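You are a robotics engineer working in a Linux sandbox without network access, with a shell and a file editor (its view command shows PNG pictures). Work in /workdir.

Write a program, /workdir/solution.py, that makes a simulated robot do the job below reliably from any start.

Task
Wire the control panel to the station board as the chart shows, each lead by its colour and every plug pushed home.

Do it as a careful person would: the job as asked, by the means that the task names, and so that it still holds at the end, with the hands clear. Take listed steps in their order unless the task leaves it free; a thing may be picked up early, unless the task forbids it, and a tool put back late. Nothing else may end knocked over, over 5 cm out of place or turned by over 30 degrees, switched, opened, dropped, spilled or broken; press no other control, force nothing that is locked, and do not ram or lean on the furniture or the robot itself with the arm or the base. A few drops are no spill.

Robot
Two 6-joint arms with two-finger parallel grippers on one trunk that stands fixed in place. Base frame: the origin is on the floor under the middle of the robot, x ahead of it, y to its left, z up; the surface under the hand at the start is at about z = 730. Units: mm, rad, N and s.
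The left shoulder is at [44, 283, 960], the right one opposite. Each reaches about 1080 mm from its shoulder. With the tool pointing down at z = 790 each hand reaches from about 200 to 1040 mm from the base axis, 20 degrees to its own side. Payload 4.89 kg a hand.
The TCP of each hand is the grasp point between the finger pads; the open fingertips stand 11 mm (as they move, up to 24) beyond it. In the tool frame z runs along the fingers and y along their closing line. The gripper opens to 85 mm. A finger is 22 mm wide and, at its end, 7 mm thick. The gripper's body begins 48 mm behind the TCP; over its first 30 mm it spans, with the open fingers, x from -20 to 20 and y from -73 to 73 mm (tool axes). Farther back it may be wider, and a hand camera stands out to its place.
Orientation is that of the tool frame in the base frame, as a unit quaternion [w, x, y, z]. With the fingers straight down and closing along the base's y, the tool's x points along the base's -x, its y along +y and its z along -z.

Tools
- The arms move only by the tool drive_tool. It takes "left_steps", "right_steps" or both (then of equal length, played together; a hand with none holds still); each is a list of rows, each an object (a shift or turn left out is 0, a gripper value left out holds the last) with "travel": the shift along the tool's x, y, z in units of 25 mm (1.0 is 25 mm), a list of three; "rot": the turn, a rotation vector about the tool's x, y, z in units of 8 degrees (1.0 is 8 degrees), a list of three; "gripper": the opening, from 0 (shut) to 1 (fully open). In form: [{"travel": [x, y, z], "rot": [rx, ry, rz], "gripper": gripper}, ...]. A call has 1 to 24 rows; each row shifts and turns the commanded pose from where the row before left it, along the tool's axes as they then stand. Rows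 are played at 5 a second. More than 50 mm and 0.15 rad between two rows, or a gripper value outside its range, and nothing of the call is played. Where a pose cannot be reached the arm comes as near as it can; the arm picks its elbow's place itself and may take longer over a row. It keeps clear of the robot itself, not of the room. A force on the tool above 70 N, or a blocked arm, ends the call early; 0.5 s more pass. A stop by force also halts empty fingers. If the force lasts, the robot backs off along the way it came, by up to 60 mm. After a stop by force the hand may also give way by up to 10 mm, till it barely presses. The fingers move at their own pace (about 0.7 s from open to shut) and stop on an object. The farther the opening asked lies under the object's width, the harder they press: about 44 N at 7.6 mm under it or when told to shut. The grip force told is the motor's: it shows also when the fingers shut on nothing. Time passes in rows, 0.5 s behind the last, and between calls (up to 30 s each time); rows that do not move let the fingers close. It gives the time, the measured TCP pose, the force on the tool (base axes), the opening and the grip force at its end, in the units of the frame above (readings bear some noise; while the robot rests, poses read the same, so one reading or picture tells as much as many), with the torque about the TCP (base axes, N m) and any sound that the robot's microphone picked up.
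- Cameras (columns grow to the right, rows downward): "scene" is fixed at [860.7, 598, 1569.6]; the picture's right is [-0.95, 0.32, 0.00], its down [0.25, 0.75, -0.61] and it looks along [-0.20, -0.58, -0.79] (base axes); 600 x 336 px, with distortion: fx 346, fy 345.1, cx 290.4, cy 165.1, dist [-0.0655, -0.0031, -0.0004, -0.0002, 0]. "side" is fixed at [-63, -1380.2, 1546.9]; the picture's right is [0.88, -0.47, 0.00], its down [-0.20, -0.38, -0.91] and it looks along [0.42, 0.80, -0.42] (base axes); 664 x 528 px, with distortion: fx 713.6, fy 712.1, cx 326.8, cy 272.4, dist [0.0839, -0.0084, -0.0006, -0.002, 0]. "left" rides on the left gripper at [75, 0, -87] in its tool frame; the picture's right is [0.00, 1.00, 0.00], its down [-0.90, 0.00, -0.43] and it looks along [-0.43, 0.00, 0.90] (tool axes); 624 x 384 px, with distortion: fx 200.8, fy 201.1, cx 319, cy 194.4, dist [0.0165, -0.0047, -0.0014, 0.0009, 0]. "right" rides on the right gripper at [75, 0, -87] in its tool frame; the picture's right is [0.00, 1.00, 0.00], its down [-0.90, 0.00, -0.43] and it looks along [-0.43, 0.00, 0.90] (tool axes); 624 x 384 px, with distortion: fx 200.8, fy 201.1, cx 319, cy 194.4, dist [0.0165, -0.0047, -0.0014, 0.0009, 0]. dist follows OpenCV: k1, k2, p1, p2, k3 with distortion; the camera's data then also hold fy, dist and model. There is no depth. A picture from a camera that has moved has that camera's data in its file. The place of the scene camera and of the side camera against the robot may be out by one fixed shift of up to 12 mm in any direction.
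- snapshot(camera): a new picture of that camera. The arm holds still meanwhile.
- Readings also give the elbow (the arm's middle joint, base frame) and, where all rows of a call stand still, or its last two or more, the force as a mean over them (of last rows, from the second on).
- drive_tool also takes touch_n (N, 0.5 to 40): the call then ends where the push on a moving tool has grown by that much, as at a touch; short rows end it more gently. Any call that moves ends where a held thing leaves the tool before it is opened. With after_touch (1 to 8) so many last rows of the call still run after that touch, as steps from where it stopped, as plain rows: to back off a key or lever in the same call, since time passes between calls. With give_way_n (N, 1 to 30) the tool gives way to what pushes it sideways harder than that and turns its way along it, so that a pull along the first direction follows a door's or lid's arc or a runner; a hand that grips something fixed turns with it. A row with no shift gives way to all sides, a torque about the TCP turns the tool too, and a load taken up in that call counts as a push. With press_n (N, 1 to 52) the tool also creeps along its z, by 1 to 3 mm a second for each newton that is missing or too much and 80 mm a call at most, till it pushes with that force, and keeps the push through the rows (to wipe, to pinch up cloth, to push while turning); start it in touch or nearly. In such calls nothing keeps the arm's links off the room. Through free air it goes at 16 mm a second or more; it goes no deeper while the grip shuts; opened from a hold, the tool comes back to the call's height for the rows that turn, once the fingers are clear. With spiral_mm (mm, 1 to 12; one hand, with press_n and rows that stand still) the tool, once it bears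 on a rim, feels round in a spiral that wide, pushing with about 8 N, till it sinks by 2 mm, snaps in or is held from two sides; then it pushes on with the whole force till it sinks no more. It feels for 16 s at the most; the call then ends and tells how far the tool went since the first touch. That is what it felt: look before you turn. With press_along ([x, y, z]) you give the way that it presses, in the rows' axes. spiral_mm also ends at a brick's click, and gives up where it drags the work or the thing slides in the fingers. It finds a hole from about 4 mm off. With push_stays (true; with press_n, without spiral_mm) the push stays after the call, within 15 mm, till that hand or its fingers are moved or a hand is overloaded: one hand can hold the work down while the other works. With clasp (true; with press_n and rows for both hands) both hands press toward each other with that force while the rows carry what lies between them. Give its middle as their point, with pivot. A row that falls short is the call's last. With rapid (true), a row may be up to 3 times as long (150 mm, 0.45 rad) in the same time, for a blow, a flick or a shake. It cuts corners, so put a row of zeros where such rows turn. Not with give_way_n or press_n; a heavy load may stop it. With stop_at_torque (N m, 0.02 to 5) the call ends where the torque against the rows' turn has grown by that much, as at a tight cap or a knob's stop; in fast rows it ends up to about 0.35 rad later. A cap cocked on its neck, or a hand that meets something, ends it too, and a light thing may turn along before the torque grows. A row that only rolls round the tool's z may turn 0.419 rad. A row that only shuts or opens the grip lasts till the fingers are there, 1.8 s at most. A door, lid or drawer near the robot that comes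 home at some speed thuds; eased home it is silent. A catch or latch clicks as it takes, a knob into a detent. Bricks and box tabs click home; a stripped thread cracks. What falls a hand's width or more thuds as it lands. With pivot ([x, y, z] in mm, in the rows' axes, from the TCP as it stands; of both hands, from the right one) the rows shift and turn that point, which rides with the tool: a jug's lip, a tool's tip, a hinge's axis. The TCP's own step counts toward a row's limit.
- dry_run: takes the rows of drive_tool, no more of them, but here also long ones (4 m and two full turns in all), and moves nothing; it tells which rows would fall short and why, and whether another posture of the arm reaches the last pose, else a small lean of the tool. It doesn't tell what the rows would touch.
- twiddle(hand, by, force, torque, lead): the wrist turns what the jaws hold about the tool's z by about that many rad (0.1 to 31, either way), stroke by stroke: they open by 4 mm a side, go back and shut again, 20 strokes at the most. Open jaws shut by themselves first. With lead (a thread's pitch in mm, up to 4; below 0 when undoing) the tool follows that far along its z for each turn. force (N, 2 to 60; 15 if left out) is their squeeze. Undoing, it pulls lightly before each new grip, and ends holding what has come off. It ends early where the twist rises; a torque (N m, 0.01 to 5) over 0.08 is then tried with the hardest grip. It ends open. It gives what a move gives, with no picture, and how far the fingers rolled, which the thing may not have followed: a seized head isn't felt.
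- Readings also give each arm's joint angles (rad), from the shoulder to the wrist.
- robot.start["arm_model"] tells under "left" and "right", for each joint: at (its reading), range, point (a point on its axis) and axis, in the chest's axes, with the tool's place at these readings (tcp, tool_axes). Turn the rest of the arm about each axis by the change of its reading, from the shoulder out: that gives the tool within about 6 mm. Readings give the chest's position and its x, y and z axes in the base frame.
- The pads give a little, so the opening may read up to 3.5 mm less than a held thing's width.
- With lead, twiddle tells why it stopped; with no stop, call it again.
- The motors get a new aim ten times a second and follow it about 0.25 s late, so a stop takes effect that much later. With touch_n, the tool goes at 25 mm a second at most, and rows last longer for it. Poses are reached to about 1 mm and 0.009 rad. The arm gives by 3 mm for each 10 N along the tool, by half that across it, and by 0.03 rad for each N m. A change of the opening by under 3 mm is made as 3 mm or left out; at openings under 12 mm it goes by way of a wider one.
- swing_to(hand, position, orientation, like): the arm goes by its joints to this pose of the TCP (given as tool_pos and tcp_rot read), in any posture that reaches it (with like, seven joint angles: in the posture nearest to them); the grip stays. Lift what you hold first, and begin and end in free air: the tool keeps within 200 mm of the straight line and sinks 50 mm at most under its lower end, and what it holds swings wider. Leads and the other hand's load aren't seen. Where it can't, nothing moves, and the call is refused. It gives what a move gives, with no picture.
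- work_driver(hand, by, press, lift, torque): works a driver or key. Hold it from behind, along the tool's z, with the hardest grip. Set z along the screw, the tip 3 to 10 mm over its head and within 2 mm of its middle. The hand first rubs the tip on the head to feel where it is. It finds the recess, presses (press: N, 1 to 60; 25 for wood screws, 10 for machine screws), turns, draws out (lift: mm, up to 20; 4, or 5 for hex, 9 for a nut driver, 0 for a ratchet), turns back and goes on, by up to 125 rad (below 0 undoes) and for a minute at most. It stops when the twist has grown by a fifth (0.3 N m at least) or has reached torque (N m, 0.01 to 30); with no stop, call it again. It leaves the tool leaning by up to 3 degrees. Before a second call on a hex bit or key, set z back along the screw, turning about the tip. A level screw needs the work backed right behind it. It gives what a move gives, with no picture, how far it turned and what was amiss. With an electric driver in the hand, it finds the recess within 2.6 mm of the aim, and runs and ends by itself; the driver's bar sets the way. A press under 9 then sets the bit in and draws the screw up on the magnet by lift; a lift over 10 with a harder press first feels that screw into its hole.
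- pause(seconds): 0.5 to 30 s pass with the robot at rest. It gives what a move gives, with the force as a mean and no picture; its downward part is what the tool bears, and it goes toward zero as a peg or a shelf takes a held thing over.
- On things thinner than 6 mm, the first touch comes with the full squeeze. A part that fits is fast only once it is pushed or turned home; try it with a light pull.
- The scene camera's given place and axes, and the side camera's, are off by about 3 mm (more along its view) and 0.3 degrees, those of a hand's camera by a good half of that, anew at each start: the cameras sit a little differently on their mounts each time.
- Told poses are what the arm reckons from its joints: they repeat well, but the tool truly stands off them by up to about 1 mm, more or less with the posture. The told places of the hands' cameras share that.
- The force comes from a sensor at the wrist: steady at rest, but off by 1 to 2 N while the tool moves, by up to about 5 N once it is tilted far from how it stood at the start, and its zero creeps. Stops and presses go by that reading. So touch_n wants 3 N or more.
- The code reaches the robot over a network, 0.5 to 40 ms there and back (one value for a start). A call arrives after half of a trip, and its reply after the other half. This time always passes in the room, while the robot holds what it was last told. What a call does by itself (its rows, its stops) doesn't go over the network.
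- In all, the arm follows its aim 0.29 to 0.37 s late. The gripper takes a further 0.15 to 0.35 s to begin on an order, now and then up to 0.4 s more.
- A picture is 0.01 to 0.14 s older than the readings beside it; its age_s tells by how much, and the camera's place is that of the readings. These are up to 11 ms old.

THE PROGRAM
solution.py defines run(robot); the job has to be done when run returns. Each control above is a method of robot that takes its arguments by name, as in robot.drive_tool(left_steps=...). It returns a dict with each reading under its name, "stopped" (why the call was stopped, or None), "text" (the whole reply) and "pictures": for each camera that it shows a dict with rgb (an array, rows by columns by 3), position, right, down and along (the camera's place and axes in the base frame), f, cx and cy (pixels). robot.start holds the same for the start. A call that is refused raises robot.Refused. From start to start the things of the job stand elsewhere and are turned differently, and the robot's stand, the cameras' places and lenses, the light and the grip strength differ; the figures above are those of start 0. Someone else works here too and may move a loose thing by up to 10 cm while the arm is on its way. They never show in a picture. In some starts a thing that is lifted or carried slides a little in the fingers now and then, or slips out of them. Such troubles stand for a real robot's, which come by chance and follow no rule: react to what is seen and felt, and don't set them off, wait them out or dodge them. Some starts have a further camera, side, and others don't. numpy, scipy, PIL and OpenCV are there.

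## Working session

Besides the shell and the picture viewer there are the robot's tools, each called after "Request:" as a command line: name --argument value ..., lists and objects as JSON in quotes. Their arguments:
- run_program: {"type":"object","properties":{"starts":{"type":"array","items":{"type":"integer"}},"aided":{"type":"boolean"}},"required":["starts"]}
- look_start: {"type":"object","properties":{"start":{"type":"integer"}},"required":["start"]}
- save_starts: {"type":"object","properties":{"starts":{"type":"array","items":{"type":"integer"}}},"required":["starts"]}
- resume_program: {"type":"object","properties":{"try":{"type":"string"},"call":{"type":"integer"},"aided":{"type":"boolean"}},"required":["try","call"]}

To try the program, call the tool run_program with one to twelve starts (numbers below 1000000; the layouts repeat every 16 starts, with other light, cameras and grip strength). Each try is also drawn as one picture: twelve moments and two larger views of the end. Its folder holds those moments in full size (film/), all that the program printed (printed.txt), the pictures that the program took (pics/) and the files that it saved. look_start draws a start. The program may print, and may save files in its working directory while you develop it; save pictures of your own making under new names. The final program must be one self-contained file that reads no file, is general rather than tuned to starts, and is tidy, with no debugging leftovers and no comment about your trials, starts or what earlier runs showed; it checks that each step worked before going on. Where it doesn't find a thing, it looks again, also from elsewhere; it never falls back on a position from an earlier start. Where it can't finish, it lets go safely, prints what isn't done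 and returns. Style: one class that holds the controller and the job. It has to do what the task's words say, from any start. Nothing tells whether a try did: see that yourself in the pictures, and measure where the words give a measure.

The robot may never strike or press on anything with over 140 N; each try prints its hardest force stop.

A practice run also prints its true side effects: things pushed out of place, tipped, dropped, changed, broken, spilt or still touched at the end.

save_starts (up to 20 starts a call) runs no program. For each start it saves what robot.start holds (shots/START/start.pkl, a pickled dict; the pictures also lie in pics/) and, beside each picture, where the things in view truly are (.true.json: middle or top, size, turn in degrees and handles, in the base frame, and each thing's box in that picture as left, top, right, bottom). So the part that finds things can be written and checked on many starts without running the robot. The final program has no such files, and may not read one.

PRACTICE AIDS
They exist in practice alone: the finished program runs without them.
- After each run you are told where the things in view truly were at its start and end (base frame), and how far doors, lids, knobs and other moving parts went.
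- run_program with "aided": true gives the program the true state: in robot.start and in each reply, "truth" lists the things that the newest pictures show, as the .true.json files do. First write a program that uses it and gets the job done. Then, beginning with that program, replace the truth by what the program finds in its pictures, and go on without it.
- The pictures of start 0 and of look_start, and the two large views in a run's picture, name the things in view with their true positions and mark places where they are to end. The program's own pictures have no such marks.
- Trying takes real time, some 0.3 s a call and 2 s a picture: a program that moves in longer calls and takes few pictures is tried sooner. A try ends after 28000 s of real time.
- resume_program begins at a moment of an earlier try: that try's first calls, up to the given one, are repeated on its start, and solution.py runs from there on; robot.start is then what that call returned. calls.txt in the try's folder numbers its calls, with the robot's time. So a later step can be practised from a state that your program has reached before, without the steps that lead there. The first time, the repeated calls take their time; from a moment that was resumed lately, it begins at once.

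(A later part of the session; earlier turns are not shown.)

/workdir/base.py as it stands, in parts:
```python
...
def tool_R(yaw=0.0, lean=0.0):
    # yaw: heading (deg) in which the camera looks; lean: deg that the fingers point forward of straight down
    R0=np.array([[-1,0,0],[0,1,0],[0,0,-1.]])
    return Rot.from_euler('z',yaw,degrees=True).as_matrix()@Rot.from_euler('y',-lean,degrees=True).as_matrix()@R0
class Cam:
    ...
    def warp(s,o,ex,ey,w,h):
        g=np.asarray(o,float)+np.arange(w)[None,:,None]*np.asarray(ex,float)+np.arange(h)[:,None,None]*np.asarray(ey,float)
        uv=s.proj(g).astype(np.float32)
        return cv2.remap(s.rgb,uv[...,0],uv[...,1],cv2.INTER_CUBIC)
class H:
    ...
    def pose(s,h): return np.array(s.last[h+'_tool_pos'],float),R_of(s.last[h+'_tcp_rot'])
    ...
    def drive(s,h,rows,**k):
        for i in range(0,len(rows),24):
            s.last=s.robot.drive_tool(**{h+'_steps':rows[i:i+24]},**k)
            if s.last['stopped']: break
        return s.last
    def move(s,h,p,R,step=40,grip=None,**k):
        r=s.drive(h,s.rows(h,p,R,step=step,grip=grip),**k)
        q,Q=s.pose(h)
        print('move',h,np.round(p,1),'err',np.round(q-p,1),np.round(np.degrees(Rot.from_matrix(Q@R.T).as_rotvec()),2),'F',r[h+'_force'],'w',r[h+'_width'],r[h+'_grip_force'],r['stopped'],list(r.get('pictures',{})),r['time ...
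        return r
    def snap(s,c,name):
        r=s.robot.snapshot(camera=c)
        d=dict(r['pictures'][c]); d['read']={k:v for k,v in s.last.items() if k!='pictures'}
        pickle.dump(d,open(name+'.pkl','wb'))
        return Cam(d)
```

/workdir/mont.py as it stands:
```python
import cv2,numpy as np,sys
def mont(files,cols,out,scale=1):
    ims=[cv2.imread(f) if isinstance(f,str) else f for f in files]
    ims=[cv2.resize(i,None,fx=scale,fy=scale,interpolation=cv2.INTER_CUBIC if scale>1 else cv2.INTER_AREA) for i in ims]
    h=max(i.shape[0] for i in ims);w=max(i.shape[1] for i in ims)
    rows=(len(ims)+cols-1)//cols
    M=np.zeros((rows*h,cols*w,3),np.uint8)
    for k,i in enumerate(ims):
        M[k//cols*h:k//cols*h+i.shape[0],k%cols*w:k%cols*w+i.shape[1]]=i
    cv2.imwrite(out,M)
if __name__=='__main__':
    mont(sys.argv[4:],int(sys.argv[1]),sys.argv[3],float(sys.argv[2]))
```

View /workdir/v/a.png

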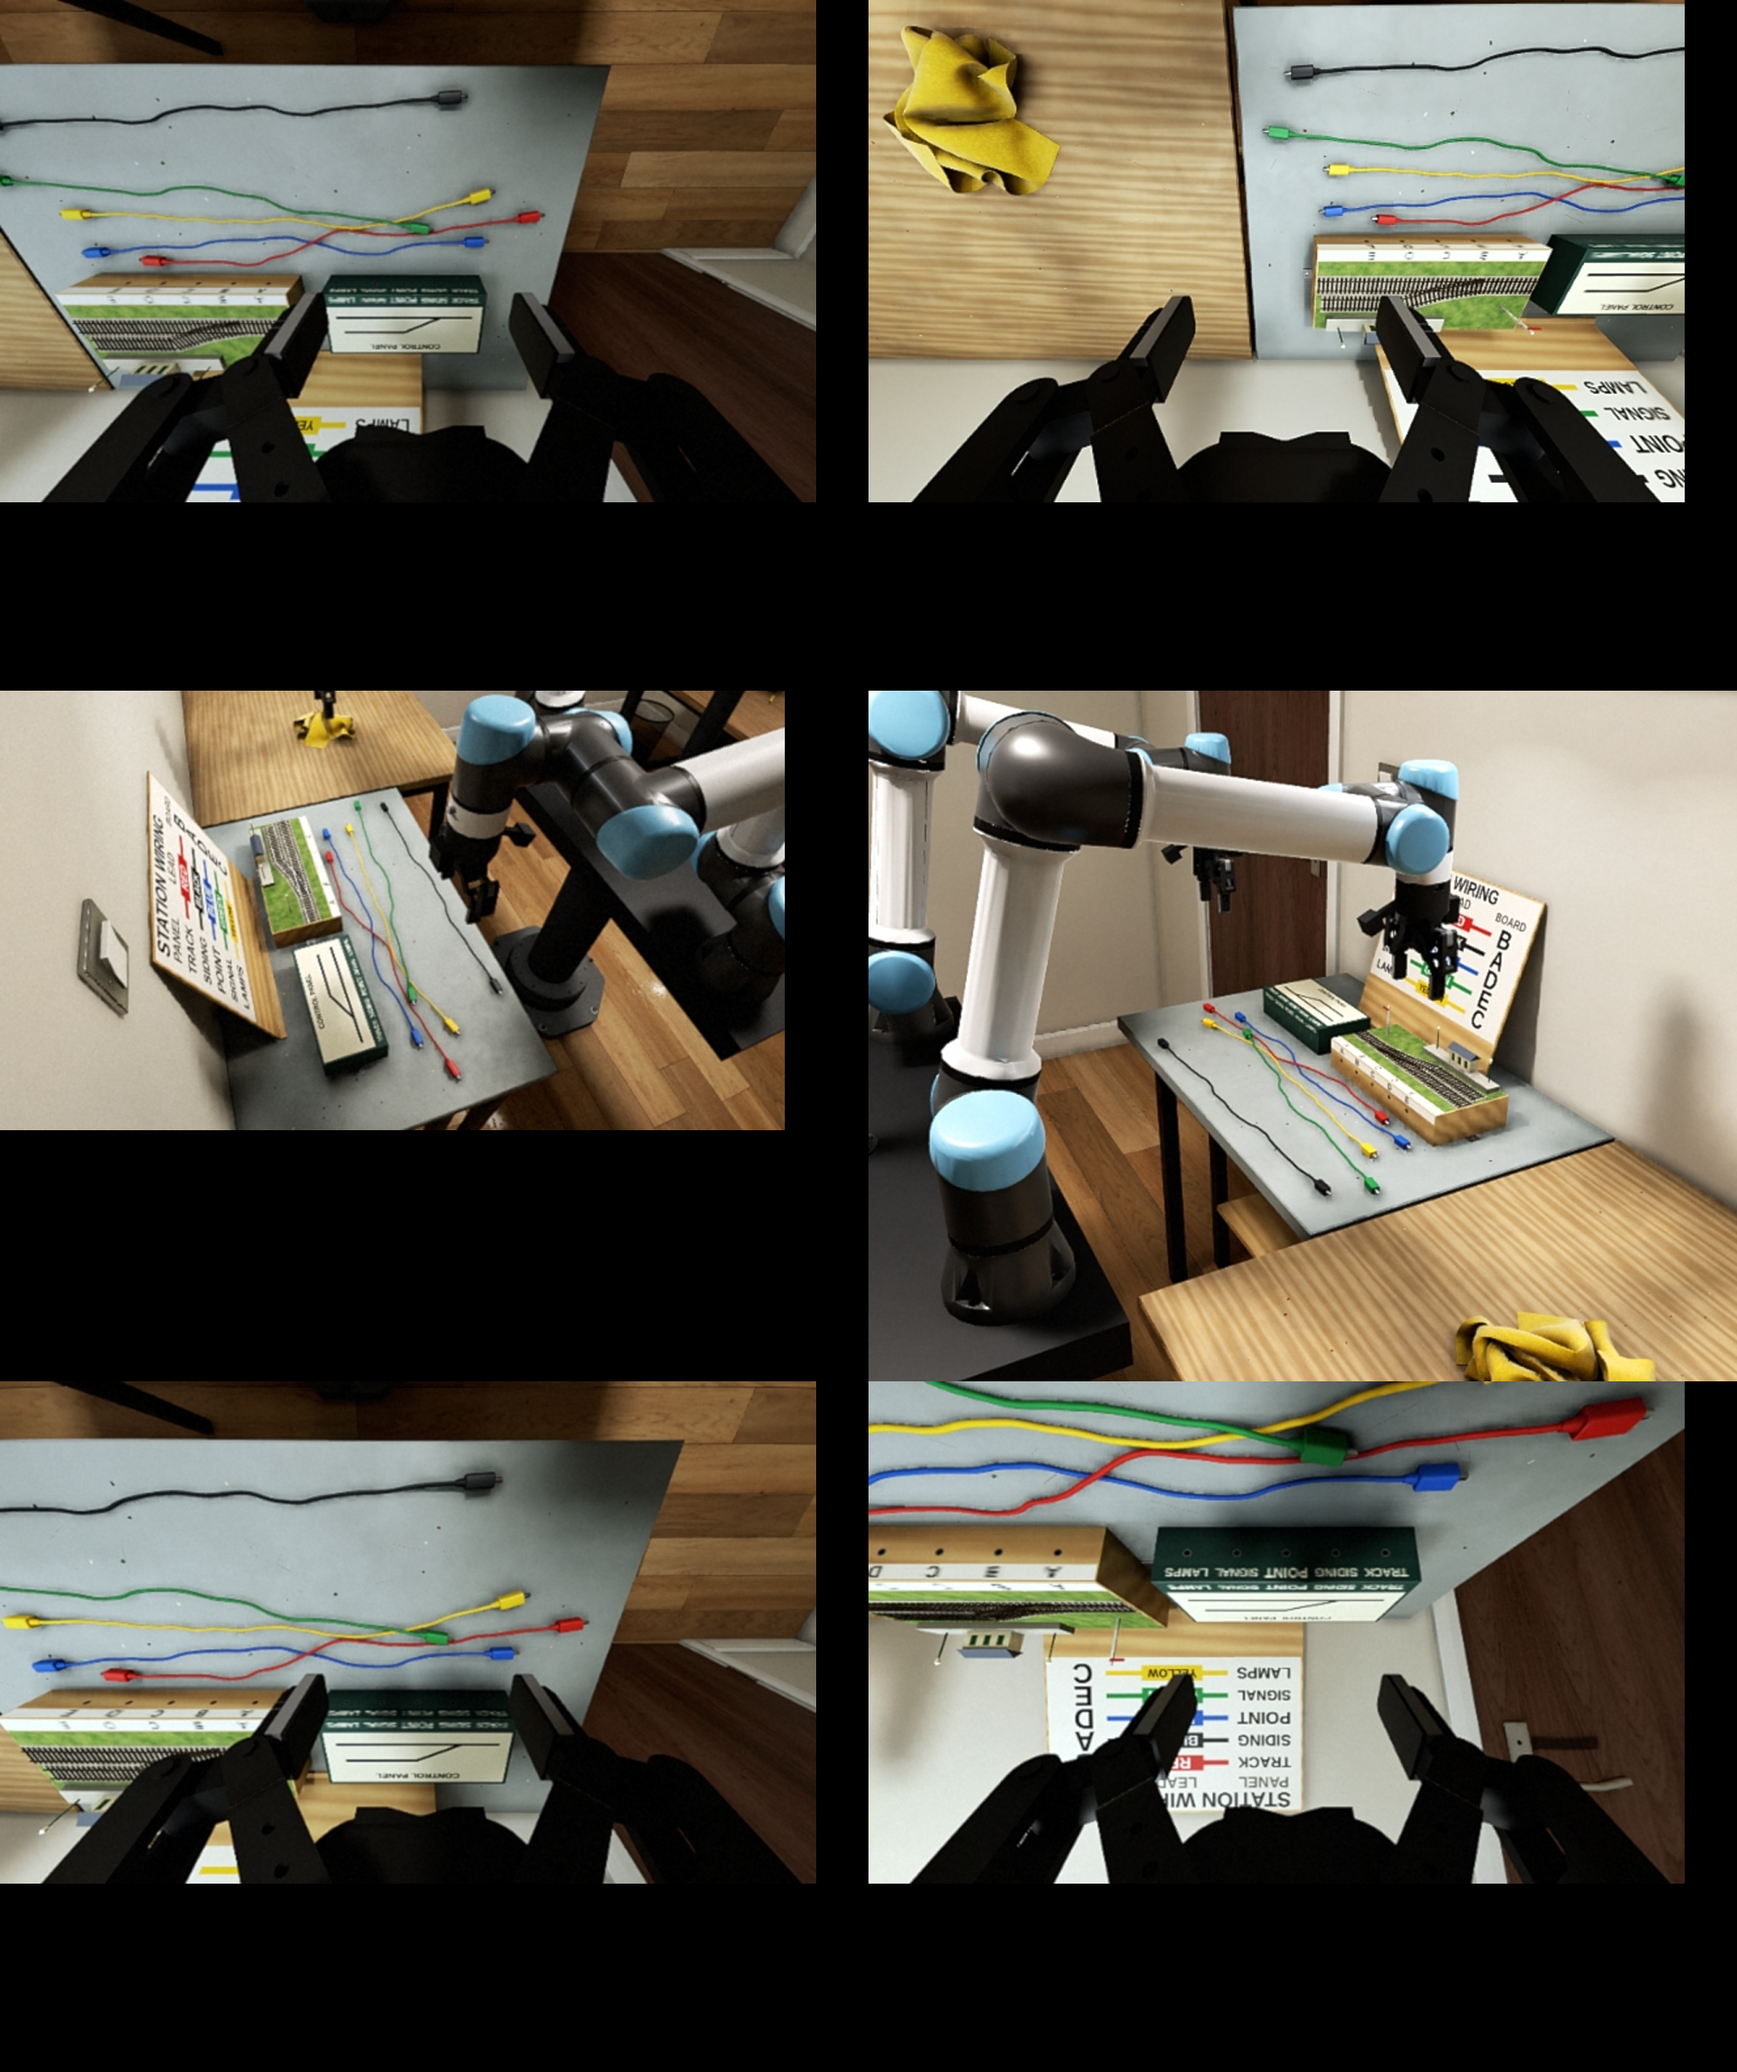

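View /workdir/v/b.png

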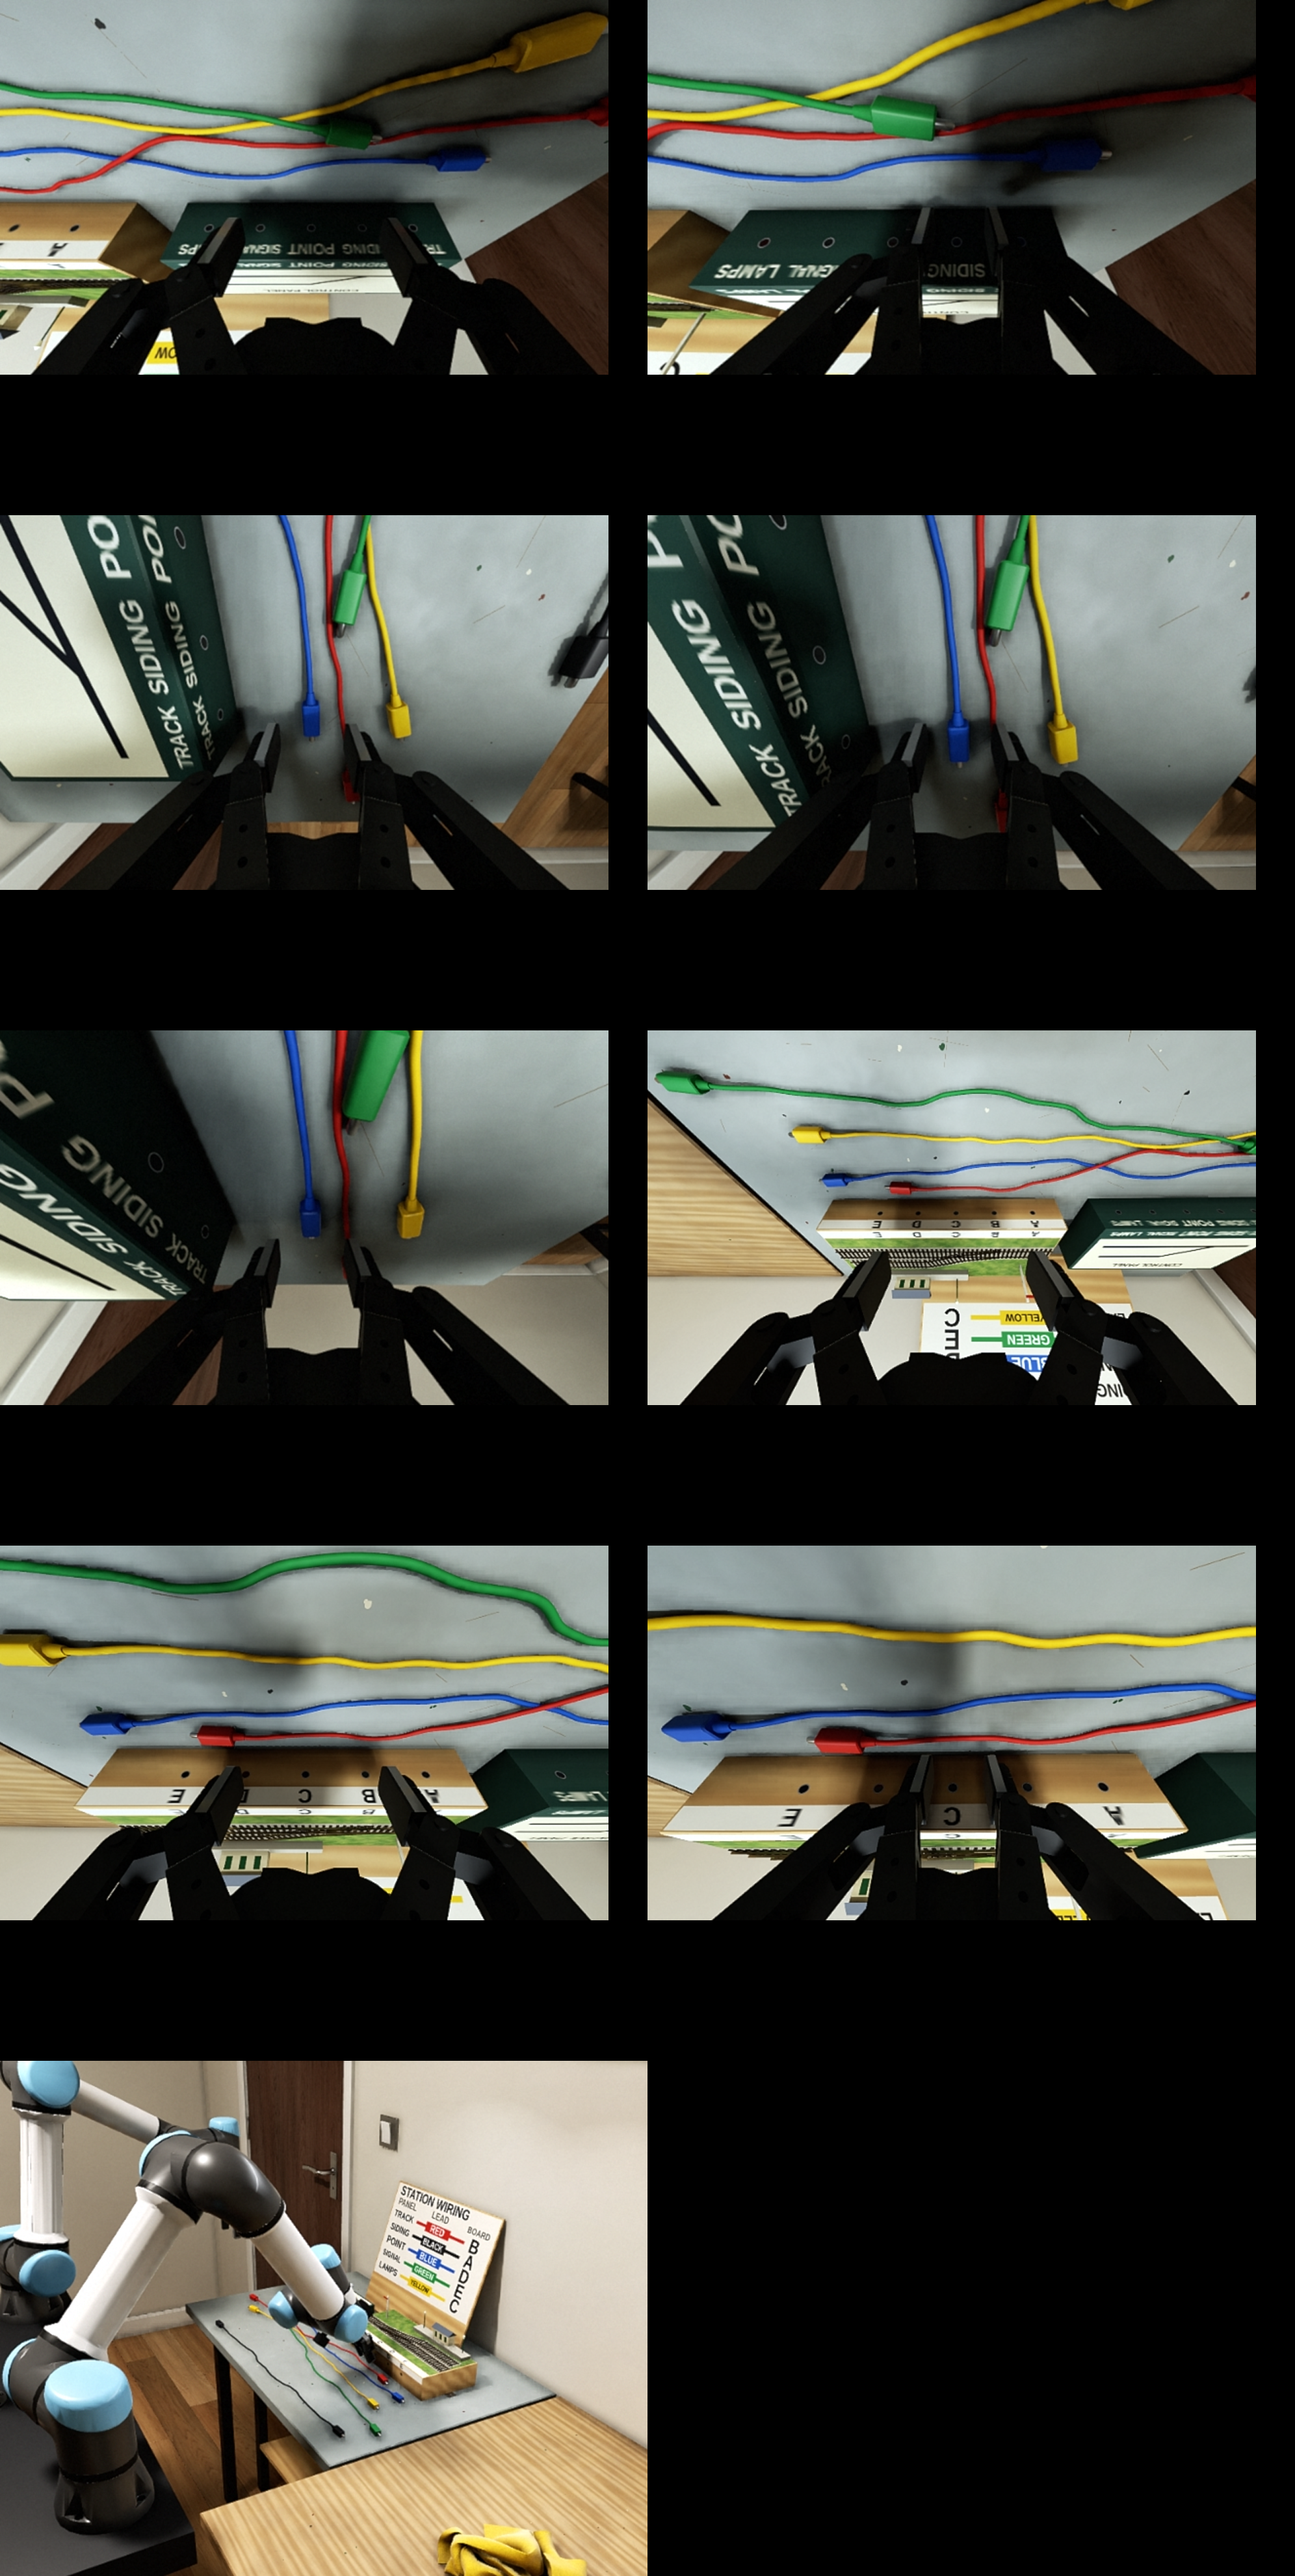

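```bash
cd /workdir; python3 - <<'E'
from base import *
L=lambda n:Cam(pickle.load(open(f'runs/002_start0/{n}.pkl','rb')))
ims=[]
for n in ['l_chart','l_panel','l_panel2']:
    c=L(n); ims.append(c.warp([757,340,810],[0,-.25,0],[0,0,-.25],1500,340))
for n in ['r_board','r_board2']:
    c=L(n); ims.append(c.warp([757,40,810],[0,-.25,0],[0,0,-.25],1500,340))
im=np.vstack(ims); im=(255*(im/255.)**0.6).astype(np.uint8)
cv2.imwrite('v/a.png',im[...,::-1])
ims=[]
for n in ['l_plug','l_plug2','l_plug3']:
    c=L(n); ims.append(c.warp([710,340,737],[-1/6,0,0],[0,-1/6,0],600,900))
im=np.hstack(ims); im=(255*(im/255.)**0.6).astype(np.uint8)
cv2.imwrite('v/b.png',im[...,::-1])
E
```

```text
(no output)
```

View /workdir/v/a.png

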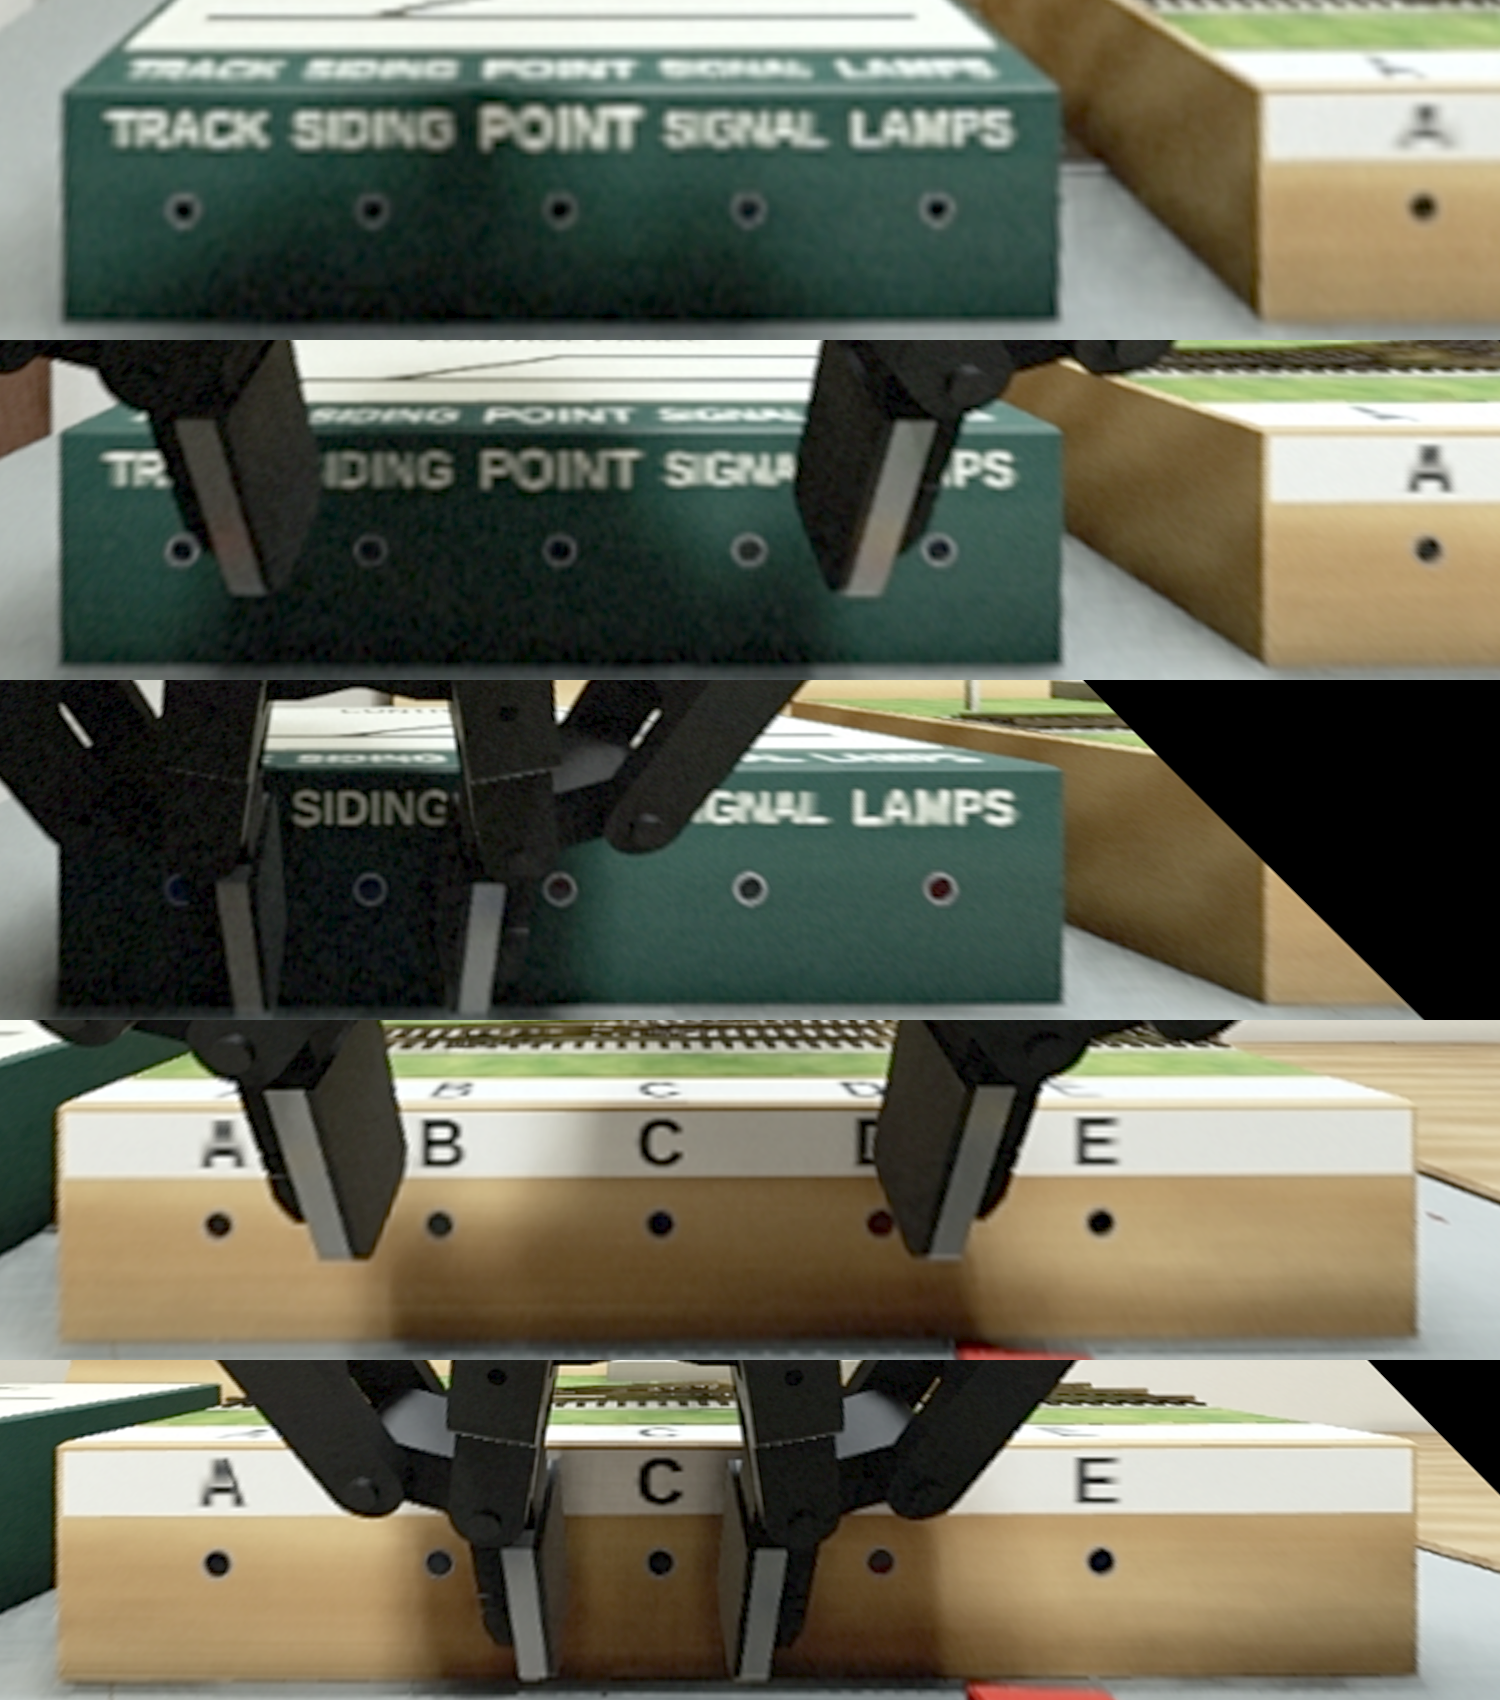

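View /workdir/v/b.png

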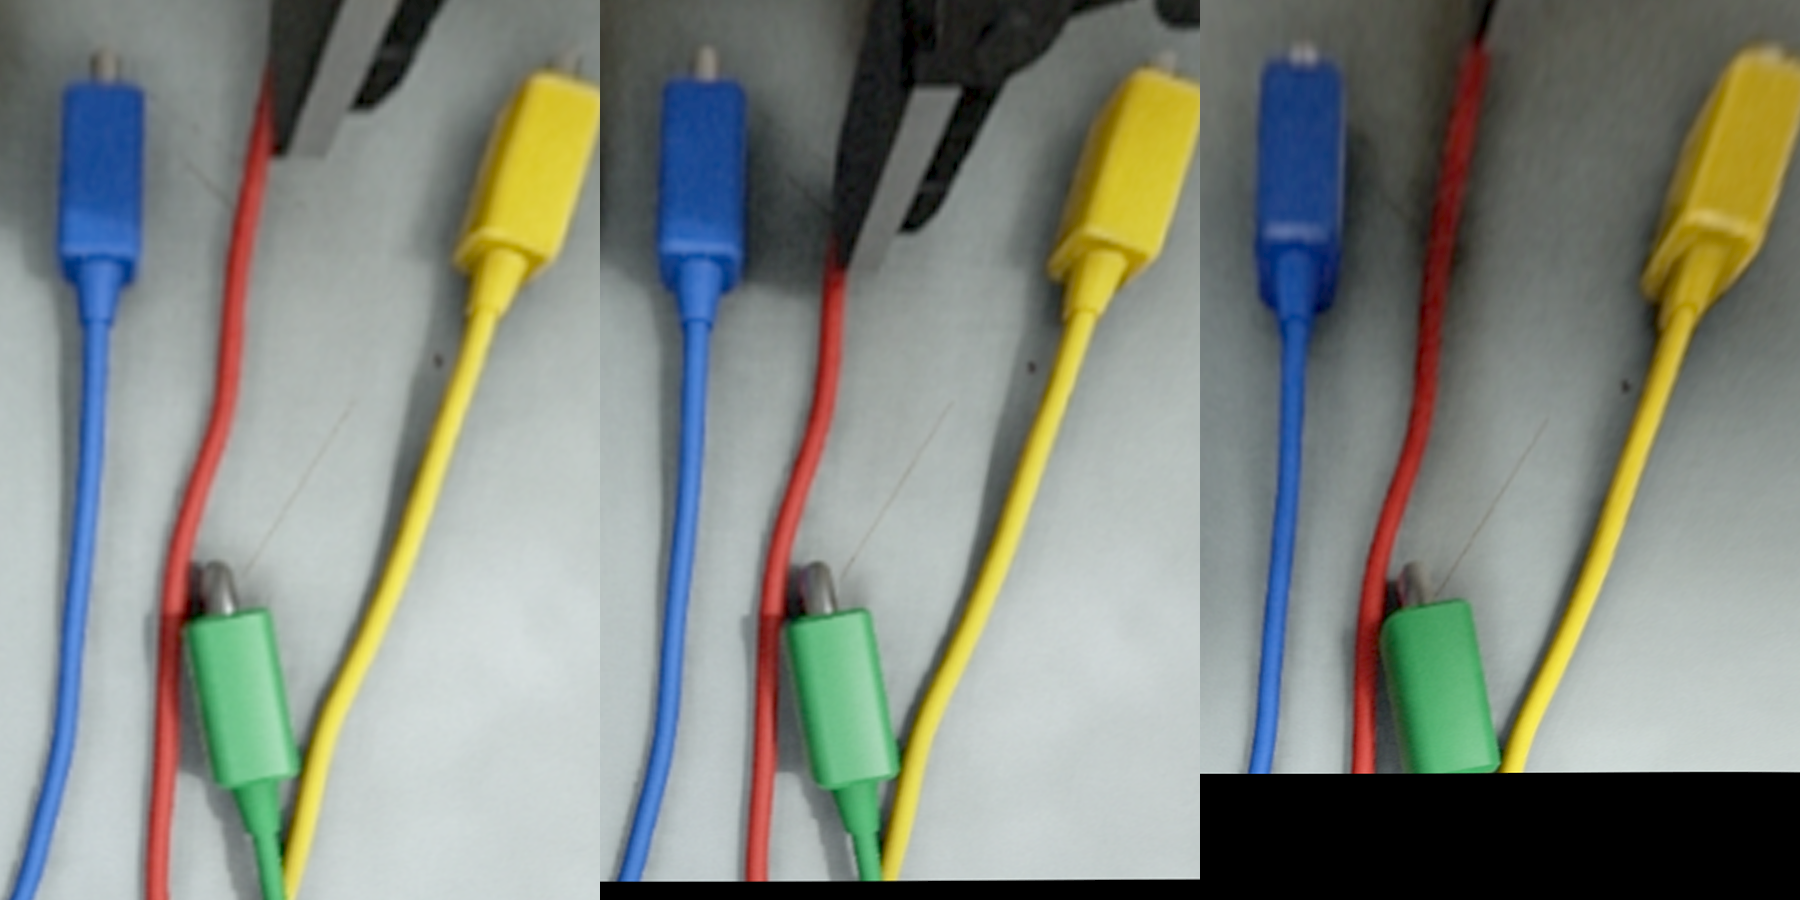

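```bash
cd /workdir; cat > t2.py <<'E'
def run(robot):
    h=H(robot)
    def show(tag):
        r=h.last; print(tag,r['time_s'],r['left_tool_pos'],r['left_force'],r['left_wrist_torque'],r['left_width'],r['left_grip_force'],r['stopped'],[l for l in r['text'].split('\n') if not l.startswith(('left_','right_','chest','time','left joints'))], [k for k in r if not k.startswith(('left','right','chest'))])
    for w in (14,24,34):
        h.move('left',[580,250,765],tool_R(0,0),grip=w/85)
        h.drive('left',[{}]*3); show('pre')
        h.drive('left',[{'travel':[0,0,0.04]}]*20,touch_n=4); show('touch')
        h.drive('left',[{}]*3); show('post')
    h.move('left',[693,306,790],tool_R(89,0),grip=0.3)
    h.move('left',[693,306,757],tool_R(89,0))
    h.snap('left','a')
    h.drive('left',[{'gripper':0}]); show('grip')
    h.drive('left',[{}]*3); show('post')
    h.snap('left','b')
    h.move('left',[693,306,800],tool_R(89,0))
    h.move('left',[700,200,800],tool_R(0,0))
    h.snap('left','c')
    h.move('left',[722,200,778],tool_R(0,0))
    h.snap('left','d')
    h.move('right',[700,40,800],tool_R(80,20))
    h.snap('right','e')
    for i in range(14):
        h.drive('left',[{'travel':[-0.08,0,0]},{},{}]); show('in')
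        if h.last['left_force'][0]<-45 or h.last['left_force'][0]>45: break
        if i in (3,7): h.snap('right','f%d'%i)
    h.snap('left','g'); h.snap('right','h')
    h.drive('left',[{'gripper':0.3}]); show('open')
    p,R=h.pose('left')
    h.move('left',p+[-5,0,40],R)
    h.snap('left','i'); h.snap('right','j')
E
cat base.py t2.py > solution.py
```

```text
(no output)
```

Request:
run_program --starts '[0]'

```text
start 0: the program ran to its end; ended at 57 s after 46 calls; force stops 0; side effects: none; picture: runs/003_start0/film.png
truly, at the start (base frame, mm): red lead middle [698.0, 93.0, 733.0]; red plug middle [653.0, 388.0, 737.0], turned -57.0 degrees; red plug middle [728.0, -202.0, 737.0], turned -23.0 degrees; black lead middle [518.0, -40.0, 733.0]; black plug middle [500.0, 261.0, 737.0], turned -33.0 degrees; black plug middle [533.0, -341.0, 737.0], turned -124.0 degrees; blue lead middle [702.0, 12.0, 733.0]; blue plug middle [693.0, 310.0, 737.0], turned -78.0 degrees; blue plug middle [714.0, -287.0, 737.0], turned -67.0 degrees; green lead middle [629.0, -73.0, 733.0]; green plug middle [670.0, 224.0, 737.0], turned -50.0 degrees; green plug middle [602.0, -372.0, 737.0], turned -86.0 degrees; yellow lead middle [658.0, 16.0, 733.0]; yellow plug middle [621.0, 311.0, 737.0], turned 36.0 degrees; yellow plug middle [651.0, -284.0, 737.0], turned -179.0 degrees
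truly, at the end (base frame, mm): red lead middle [696.0, 92.0, 733.0]; red plug middle [653.0, 388.0, 737.0], turned -15.0 degrees; red plug middle [728.0, -204.0, 737.0], turned -40.0 degrees; black lead middle [518.0, -40.0, 733.0]; black plug middle [500.0, 261.0, 737.0], turned -33.0 degrees; black plug middle [533.0, -341.0, 737.0], turned -124.0 degrees; blue lead middle [707.0, -8.0, 733.0]; blue plug middle [734.0, 287.0, 737.0], turned -15.0 degrees; blue plug middle [714.0, -309.0, 737.0], turned -140.0 degrees; green lead middle [630.0, -73.0, 733.0]; green plug middle [670.0, 225.0, 737.0], turned 44.0 degrees; green plug middle [602.0, -372.0, 737.0], turned 88.0 degrees; yellow lead middle [658.0, 16.0, 733.0]; yellow plug middle [621.0, 311.0, 737.0], turned -34.0 degrees; yellow plug middle [651.0, -284.0, 737.0], turned -125.0 degrees
] F [0.3, 0.5, -0.4] w 14.1 43.8 None [] 30.0 [-0.031, 0.607, 0.0, 1.712, 2.316, 1.569, 1.517]
move left [700 200 800] err [0.7 0.2 0.4] [ 0.23 -0.11  0.46] F [0.2, 1.1, -0.5] w 14.1 43.6 None [] 33.1 [0.133, 0.667, 0.0, 1.6, 2.269, 1.574, 0.141]
move left [722 200 778] err [ 0.1 -0.4  0.1] [-0.34  0.    0.11] F [0.8, 0.4, -0.3] w 14.1 44.0 None [] 34.0 [0.126, 0.738, 0.0, 1.538, 2.278, 1.566, 0.127]
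move right [700  40 800] err [-0.8  0.  -0.3] [ 0.03 -0.    0.19] F [1.1, 0.1, 0.9] w 85.1 0.0 None [] 37.2 [0.36, 0.82, 0.0, 1.412, 2.416, 1.271, -1.012]
in 38.5 [723.8, 200.6, 777.9] [0.5, 0.2, 0.2] [-0.01, 0.06, 0.0] 14.1 43.6 None [] ['stopped', 'text', 'time_s', 'pictures']
in 39.8 [725.8, 199.9, 777.7] [-0.4, 0.5, 0.0] [-0.05, -0.06, 0.01] 14.1 43.5 None [] ['stopped', 'text', 'time_s', 'pictures']
in 41.0 [727.8, 200.4, 777.6] [-0.5, 0.1, -0.5] [0.0, -0.07, 0.0] 14.1 43.7 None [] ['stopped', 'text', 'time_s', 'pictures']
in 42.3 [728.8, 199.9, 777.8] [-4.3, 2.0, 1.0] [-0.03, 0.01, 0.04] 14.1 43.2 None [] ['stopped', 'text', 'time_s', 'pictures']
in 43.6 [728.9, 200.0, 777.9] [-10.2, 1.6, 2.6] [-0.03, 0.09, 0.04] 14.1 43.6 None [] ['stopped', 'text', 'time_s', 'pictures']
in 44.8 [729.1, 200.0, 778.1] [-16.2, 1.4, 4.4] [-0.06, 0.19, 0.02] 14.1 43.4 None [] ['stopped', 'text', 'time_s', 'pictures']
in 46.1 [729.2, 199.9, 778.2] [-21.9, 3.0, 5.6] [0.02, 0.27, 0.07] 14.1 43.7 None [] ['stopped', 'text', 'time_s', 'pictures']
in 47.3 [729.2, 199.9, 778.3] [-26.8, 2.3, 8.2] [-0.02, 0.3, 0.05] 14.1 44.1 None [] ['stopped', 'text', 'time_s', 'pictures']
in 48.6 [729.5, 199.9, 778.5] [-33.9, 2.5, 9.4] [-0.05, 0.45, 0.04] 14.1 43.4 None [] ['stopped', 'text', 'time_s', 'pictures']
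in 49.9 [729.9, 199.8, 777.9] [-37.7, 3.7, 9.1] [0.01, 0.46, 0.09] 14.1 43.5 None [] ['stopped', 'text', 'time_s', 'pictures']
in 51.1 [730.4, 199.9, 777.5] [-40.1, 3.0, 8.3] [-0.05, 0.57, 0.06] 14.1 43.7 None [] ['stopped', 'text', 'time_s', 'pictures']
in 52.4 [731.4, 199.8, 776.5] [-43.6, 4.3, 7.1] [0.0, 0.65, 0.09] 14.1 43.7 None [] ['stopped', 'text', 'time_s', 'pictures']
in 53.6 [732.8, 199.9, 775.5] [-46.3, 3.2, 5.9] [-0.02, 0.78, 0.07] 14.1 43.6 None [] ['stopped', 'text', 'time_s', 'pictures']
open 55.6 [732.8, 199.9, 775.5] [0.3, 0.5, -0.6] [-0.07, 0.04, 0.01] 25.6 0.1 None [] ['stopped', 'text', 'time_s', 'pictures']
move left [727.8 199.9 815.5] err [13.4  0.9  2. ] [-0.23 -2.64  0.01] F [0.8, 0.3, -0.4] w 25.6 0.0 None [] 56.7 [0.12, 0.716, 0.0, 1.457, 2.175, 1.564, 0.12]
```

```bash
cd /workdir; head -24 runs/003_start0/printed.txt; cat > pk.py <<'E'
import sys,pickle,cv2,numpy as np
from mont import mont
d=sys.argv[1]; cols=int(sys.argv[2]); sc=float(sys.argv[3])
ims=[]
for n in sys.argv[4:]:
    im=pickle.load(open(f'{d}/{n}.pkl','rb'))['rgb']
    im=(255*(im[::-1,::-1,::-1]/255.)**0.7).astype(np.uint8).copy()
    cv2.putText(im,n,(5,20),0,.7,(255,0,255),2); ims.append(im)
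mont(ims,cols,'v/a.png',sc)
E
python3 pk.py runs/003_start0 3 1 a b c d e f3 f7 g h i j
```

```text
move left [580 250 765] err [-0.2  0.   0.2] [-0.11  0.11  0.  ] F [0.5, 0.2, 0.3] w 14.1 0.1 None [] 2.1 [0.068, 0.513, 0.0, 2.026, 2.536, 1.569, 0.068]
pre 3.4 [579.8, 250.0, 765.3] [0.5, 0.1, 0.4] [0.0, 0.08, 0.01] 14.1 0.1 None [] ['stopped', 'text', 'time_s', 'pictures']
touch 6.5 [579.6, 250.0, 754.5] [0.0, 0.5, 0.5] [-0.05, 0.03, 0.02] 14.1 0.1 stopped in row 13 (left hand): the force on the tool changed by as much as was asked; the commanded pose now lies on the row's line, as far along as the tool got ["stopped in row 13 (left hand): the force on the tool changed by as much as was asked; the commanded pose now lies on the row's line, as far along as the tool got"] ['stopped', 'text', 'time_s', 'stopped in row 13 (left hand)', 'pictures']
post 7.7 [579.7, 250.0, 754.5] [0.3, 0.4, 0.1] [-0.04, 0.05, 0.01] 14.1 0.1 None [] ['stopped', 'text', 'time_s', 'pictures']
move left [580 250 765] err [-0.6  0.2  0.1] [-0.11  0.11  0.  ] F [0.1, 0.1, -0.6] w 23.9 0.1 None [] 9.2 [0.068, 0.511, 0.0, 2.026, 2.538, 1.569, 0.068]
pre 10.5 [579.4, 250.2, 765.1] [-0.2, 0.1, -0.8] [0.01, -0.02, -0.01] 23.9 0.0 None [] ['stopped', 'text', 'time_s', 'pictures']
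touch 13.8 [579.8, 250.0, 754.1] [0.3, 0.4, -0.2] [-0.03, 0.02, 0.01] 23.9 0.1 stopped in row 14 (left hand): the force on the tool changed by as much as was asked; the commanded pose now lies on the row's line, as far along as the tool got ["stopped in row 14 (left hand): the force on the tool changed by as much as was asked; the commanded pose now lies on the row's line, as far along as the tool got"] ['stopped', 'text', 'time_s', 'stopped in row 14 (left hand)', 'pictures']
post 15.0 [579.8, 250.0, 754.1] [0.1, 0.3, -0.1] [-0.02, 0.01, 0.0] 23.9 0.0 None [] ['stopped', 'text', 'time_s', 'pictures']
move left [580 250 765] err [-0.4  0.1  0. ] [0.34 0.   0.  ] F [0.2, 0.7, -0.7] w 34.0 0.1 None [] 16.5 [0.072, 0.513, 0.0, 2.026, 2.539, 1.578, 0.072]
pre 17.8 [579.6, 250.1, 765.0] [0.1, 0.9, -0.7] [-0.12, 0.02, -0.01] 34.0 0.1 None [] ['stopped', 'text', 'time_s', 'pictures']
touch 21.0 [580.0, 250.0, 753.6] [0.6, 0.2, 0.4] [-0.01, 0.07, 0.0] 34.0 0.1 stopped in row 14 (left hand): the force on the tool changed by as much as was asked; the commanded pose now lies on the row's line, as far along as the tool got ["stopped in row 14 (left hand): the force on the tool changed by as much as was asked; the commanded pose now lies on the row's line, as far along as the tool got"] ['stopped', 'text', 'time_s', 'stopped in row 14 (left hand)', 'pictures']
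post 22.3 [580.0, 249.9, 753.6] [0.5, -0.1, 0.4] [0.03, 0.07, 0.0] 34.0 0.1 None [] ['stopped', 'text', 'time_s', 'pictures']
move left [693 306 790] err [ 0.1  0.5 -0.5] [-0.08  0.24  0.35] F [0.3, 0.0, -0.5] w 26.0 0.1 None [] 25.4 [-0.033, 0.625, 0.0, 1.717, 2.337, 1.569, 1.525]
move left [693 306 757] err [ 0.2 -0.4  0.1] [ 0.24 -0.41 -0.3 ] F [0.1, 0.4, -0.7] w 26.0 0.0 None [] 26.4 [-0.03, 0.679, 0.0, 1.735, 2.421, 1.574, 1.518]
grip 27.6 [693.2, 305.6, 757.2] [0.1, 0.1, -0.6] [0.01, 0.02, 0.01] 14.1 43.9 None [] ['stopped', 'text', 'time_s', 'pictures']
post 28.9 [693.2, 305.6, 757.2] [0.0, 0.4, -0.8] [-0.04, 0.0, 0.01] 14.1 43.4 None [] ['stopped', 'text', 'time_s', 'pictures']
move left [693 306 800] err [-0.1  0.  -0.3] [-0.08  0.24 -0.3 ] F [0.3, 0.5, -0.4] w 14.1 43.8 None [] 30.0 [-0.031, 0.607, 0.0, 1.712, 2.316, 1.569, 1.517]
move left [700 200 800] err [0.7 0.2 0.4] [ 0.23 -0.11  0.46] F [0.2, 1.1, -0.5] w 14.1 43.6 None [] 33.1 [0.133, 0.667, 0.0, 1.6, 2.269, 1.574, 0.141]
move left [722 200 778] err [ 0.1 -0.4  0.1] [-0.34  0.    0.11] F [0.8, 0.4, -0.3] w 14.1 44.0 None [] 34.0 [0.126, 0.738, 0.0, 1.538, 2.278, 1.566, 0.127]
move right [700  40 800] err [-0.8  0.  -0.3] [ 0.03 -0.    0.19] F [1.1, 0.1, 0.9] w 85.1 0.0 None [] 37.2 [0.36, 0.82, 0.0, 1.412, 2.416, 1.271, -1.012]
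in 38.5 [723.8, 200.6, 777.9] [0.5, 0.2, 0.2] [-0.01, 0.06, 0.0] 14.1 43.6 None [] ['stopped', 'text', 'time_s', 'pictures']
in 39.8 [725.8, 199.9, 777.7] [-0.4, 0.5, 0.0] [-0.05, -0.06, 0.01] 14.1 43.5 None [] ['stopped', 'text', 'time_s', 'pictures']
in 41.0 [727.8, 200.4, 777.6] [-0.5, 0.1, -0.5] [0.0, -0.07, 0.0] 14.1 43.7 None [] ['stopped', 'text', 'time_s', 'pictures']
in 42.3 [728.8, 199.9, 777.8] [-4.3, 2.0, 1.0] [-0.03, 0.01, 0.04] 14.1 43.2 None [] ['stopped', 'text', 'time_s', 'pictures']
```

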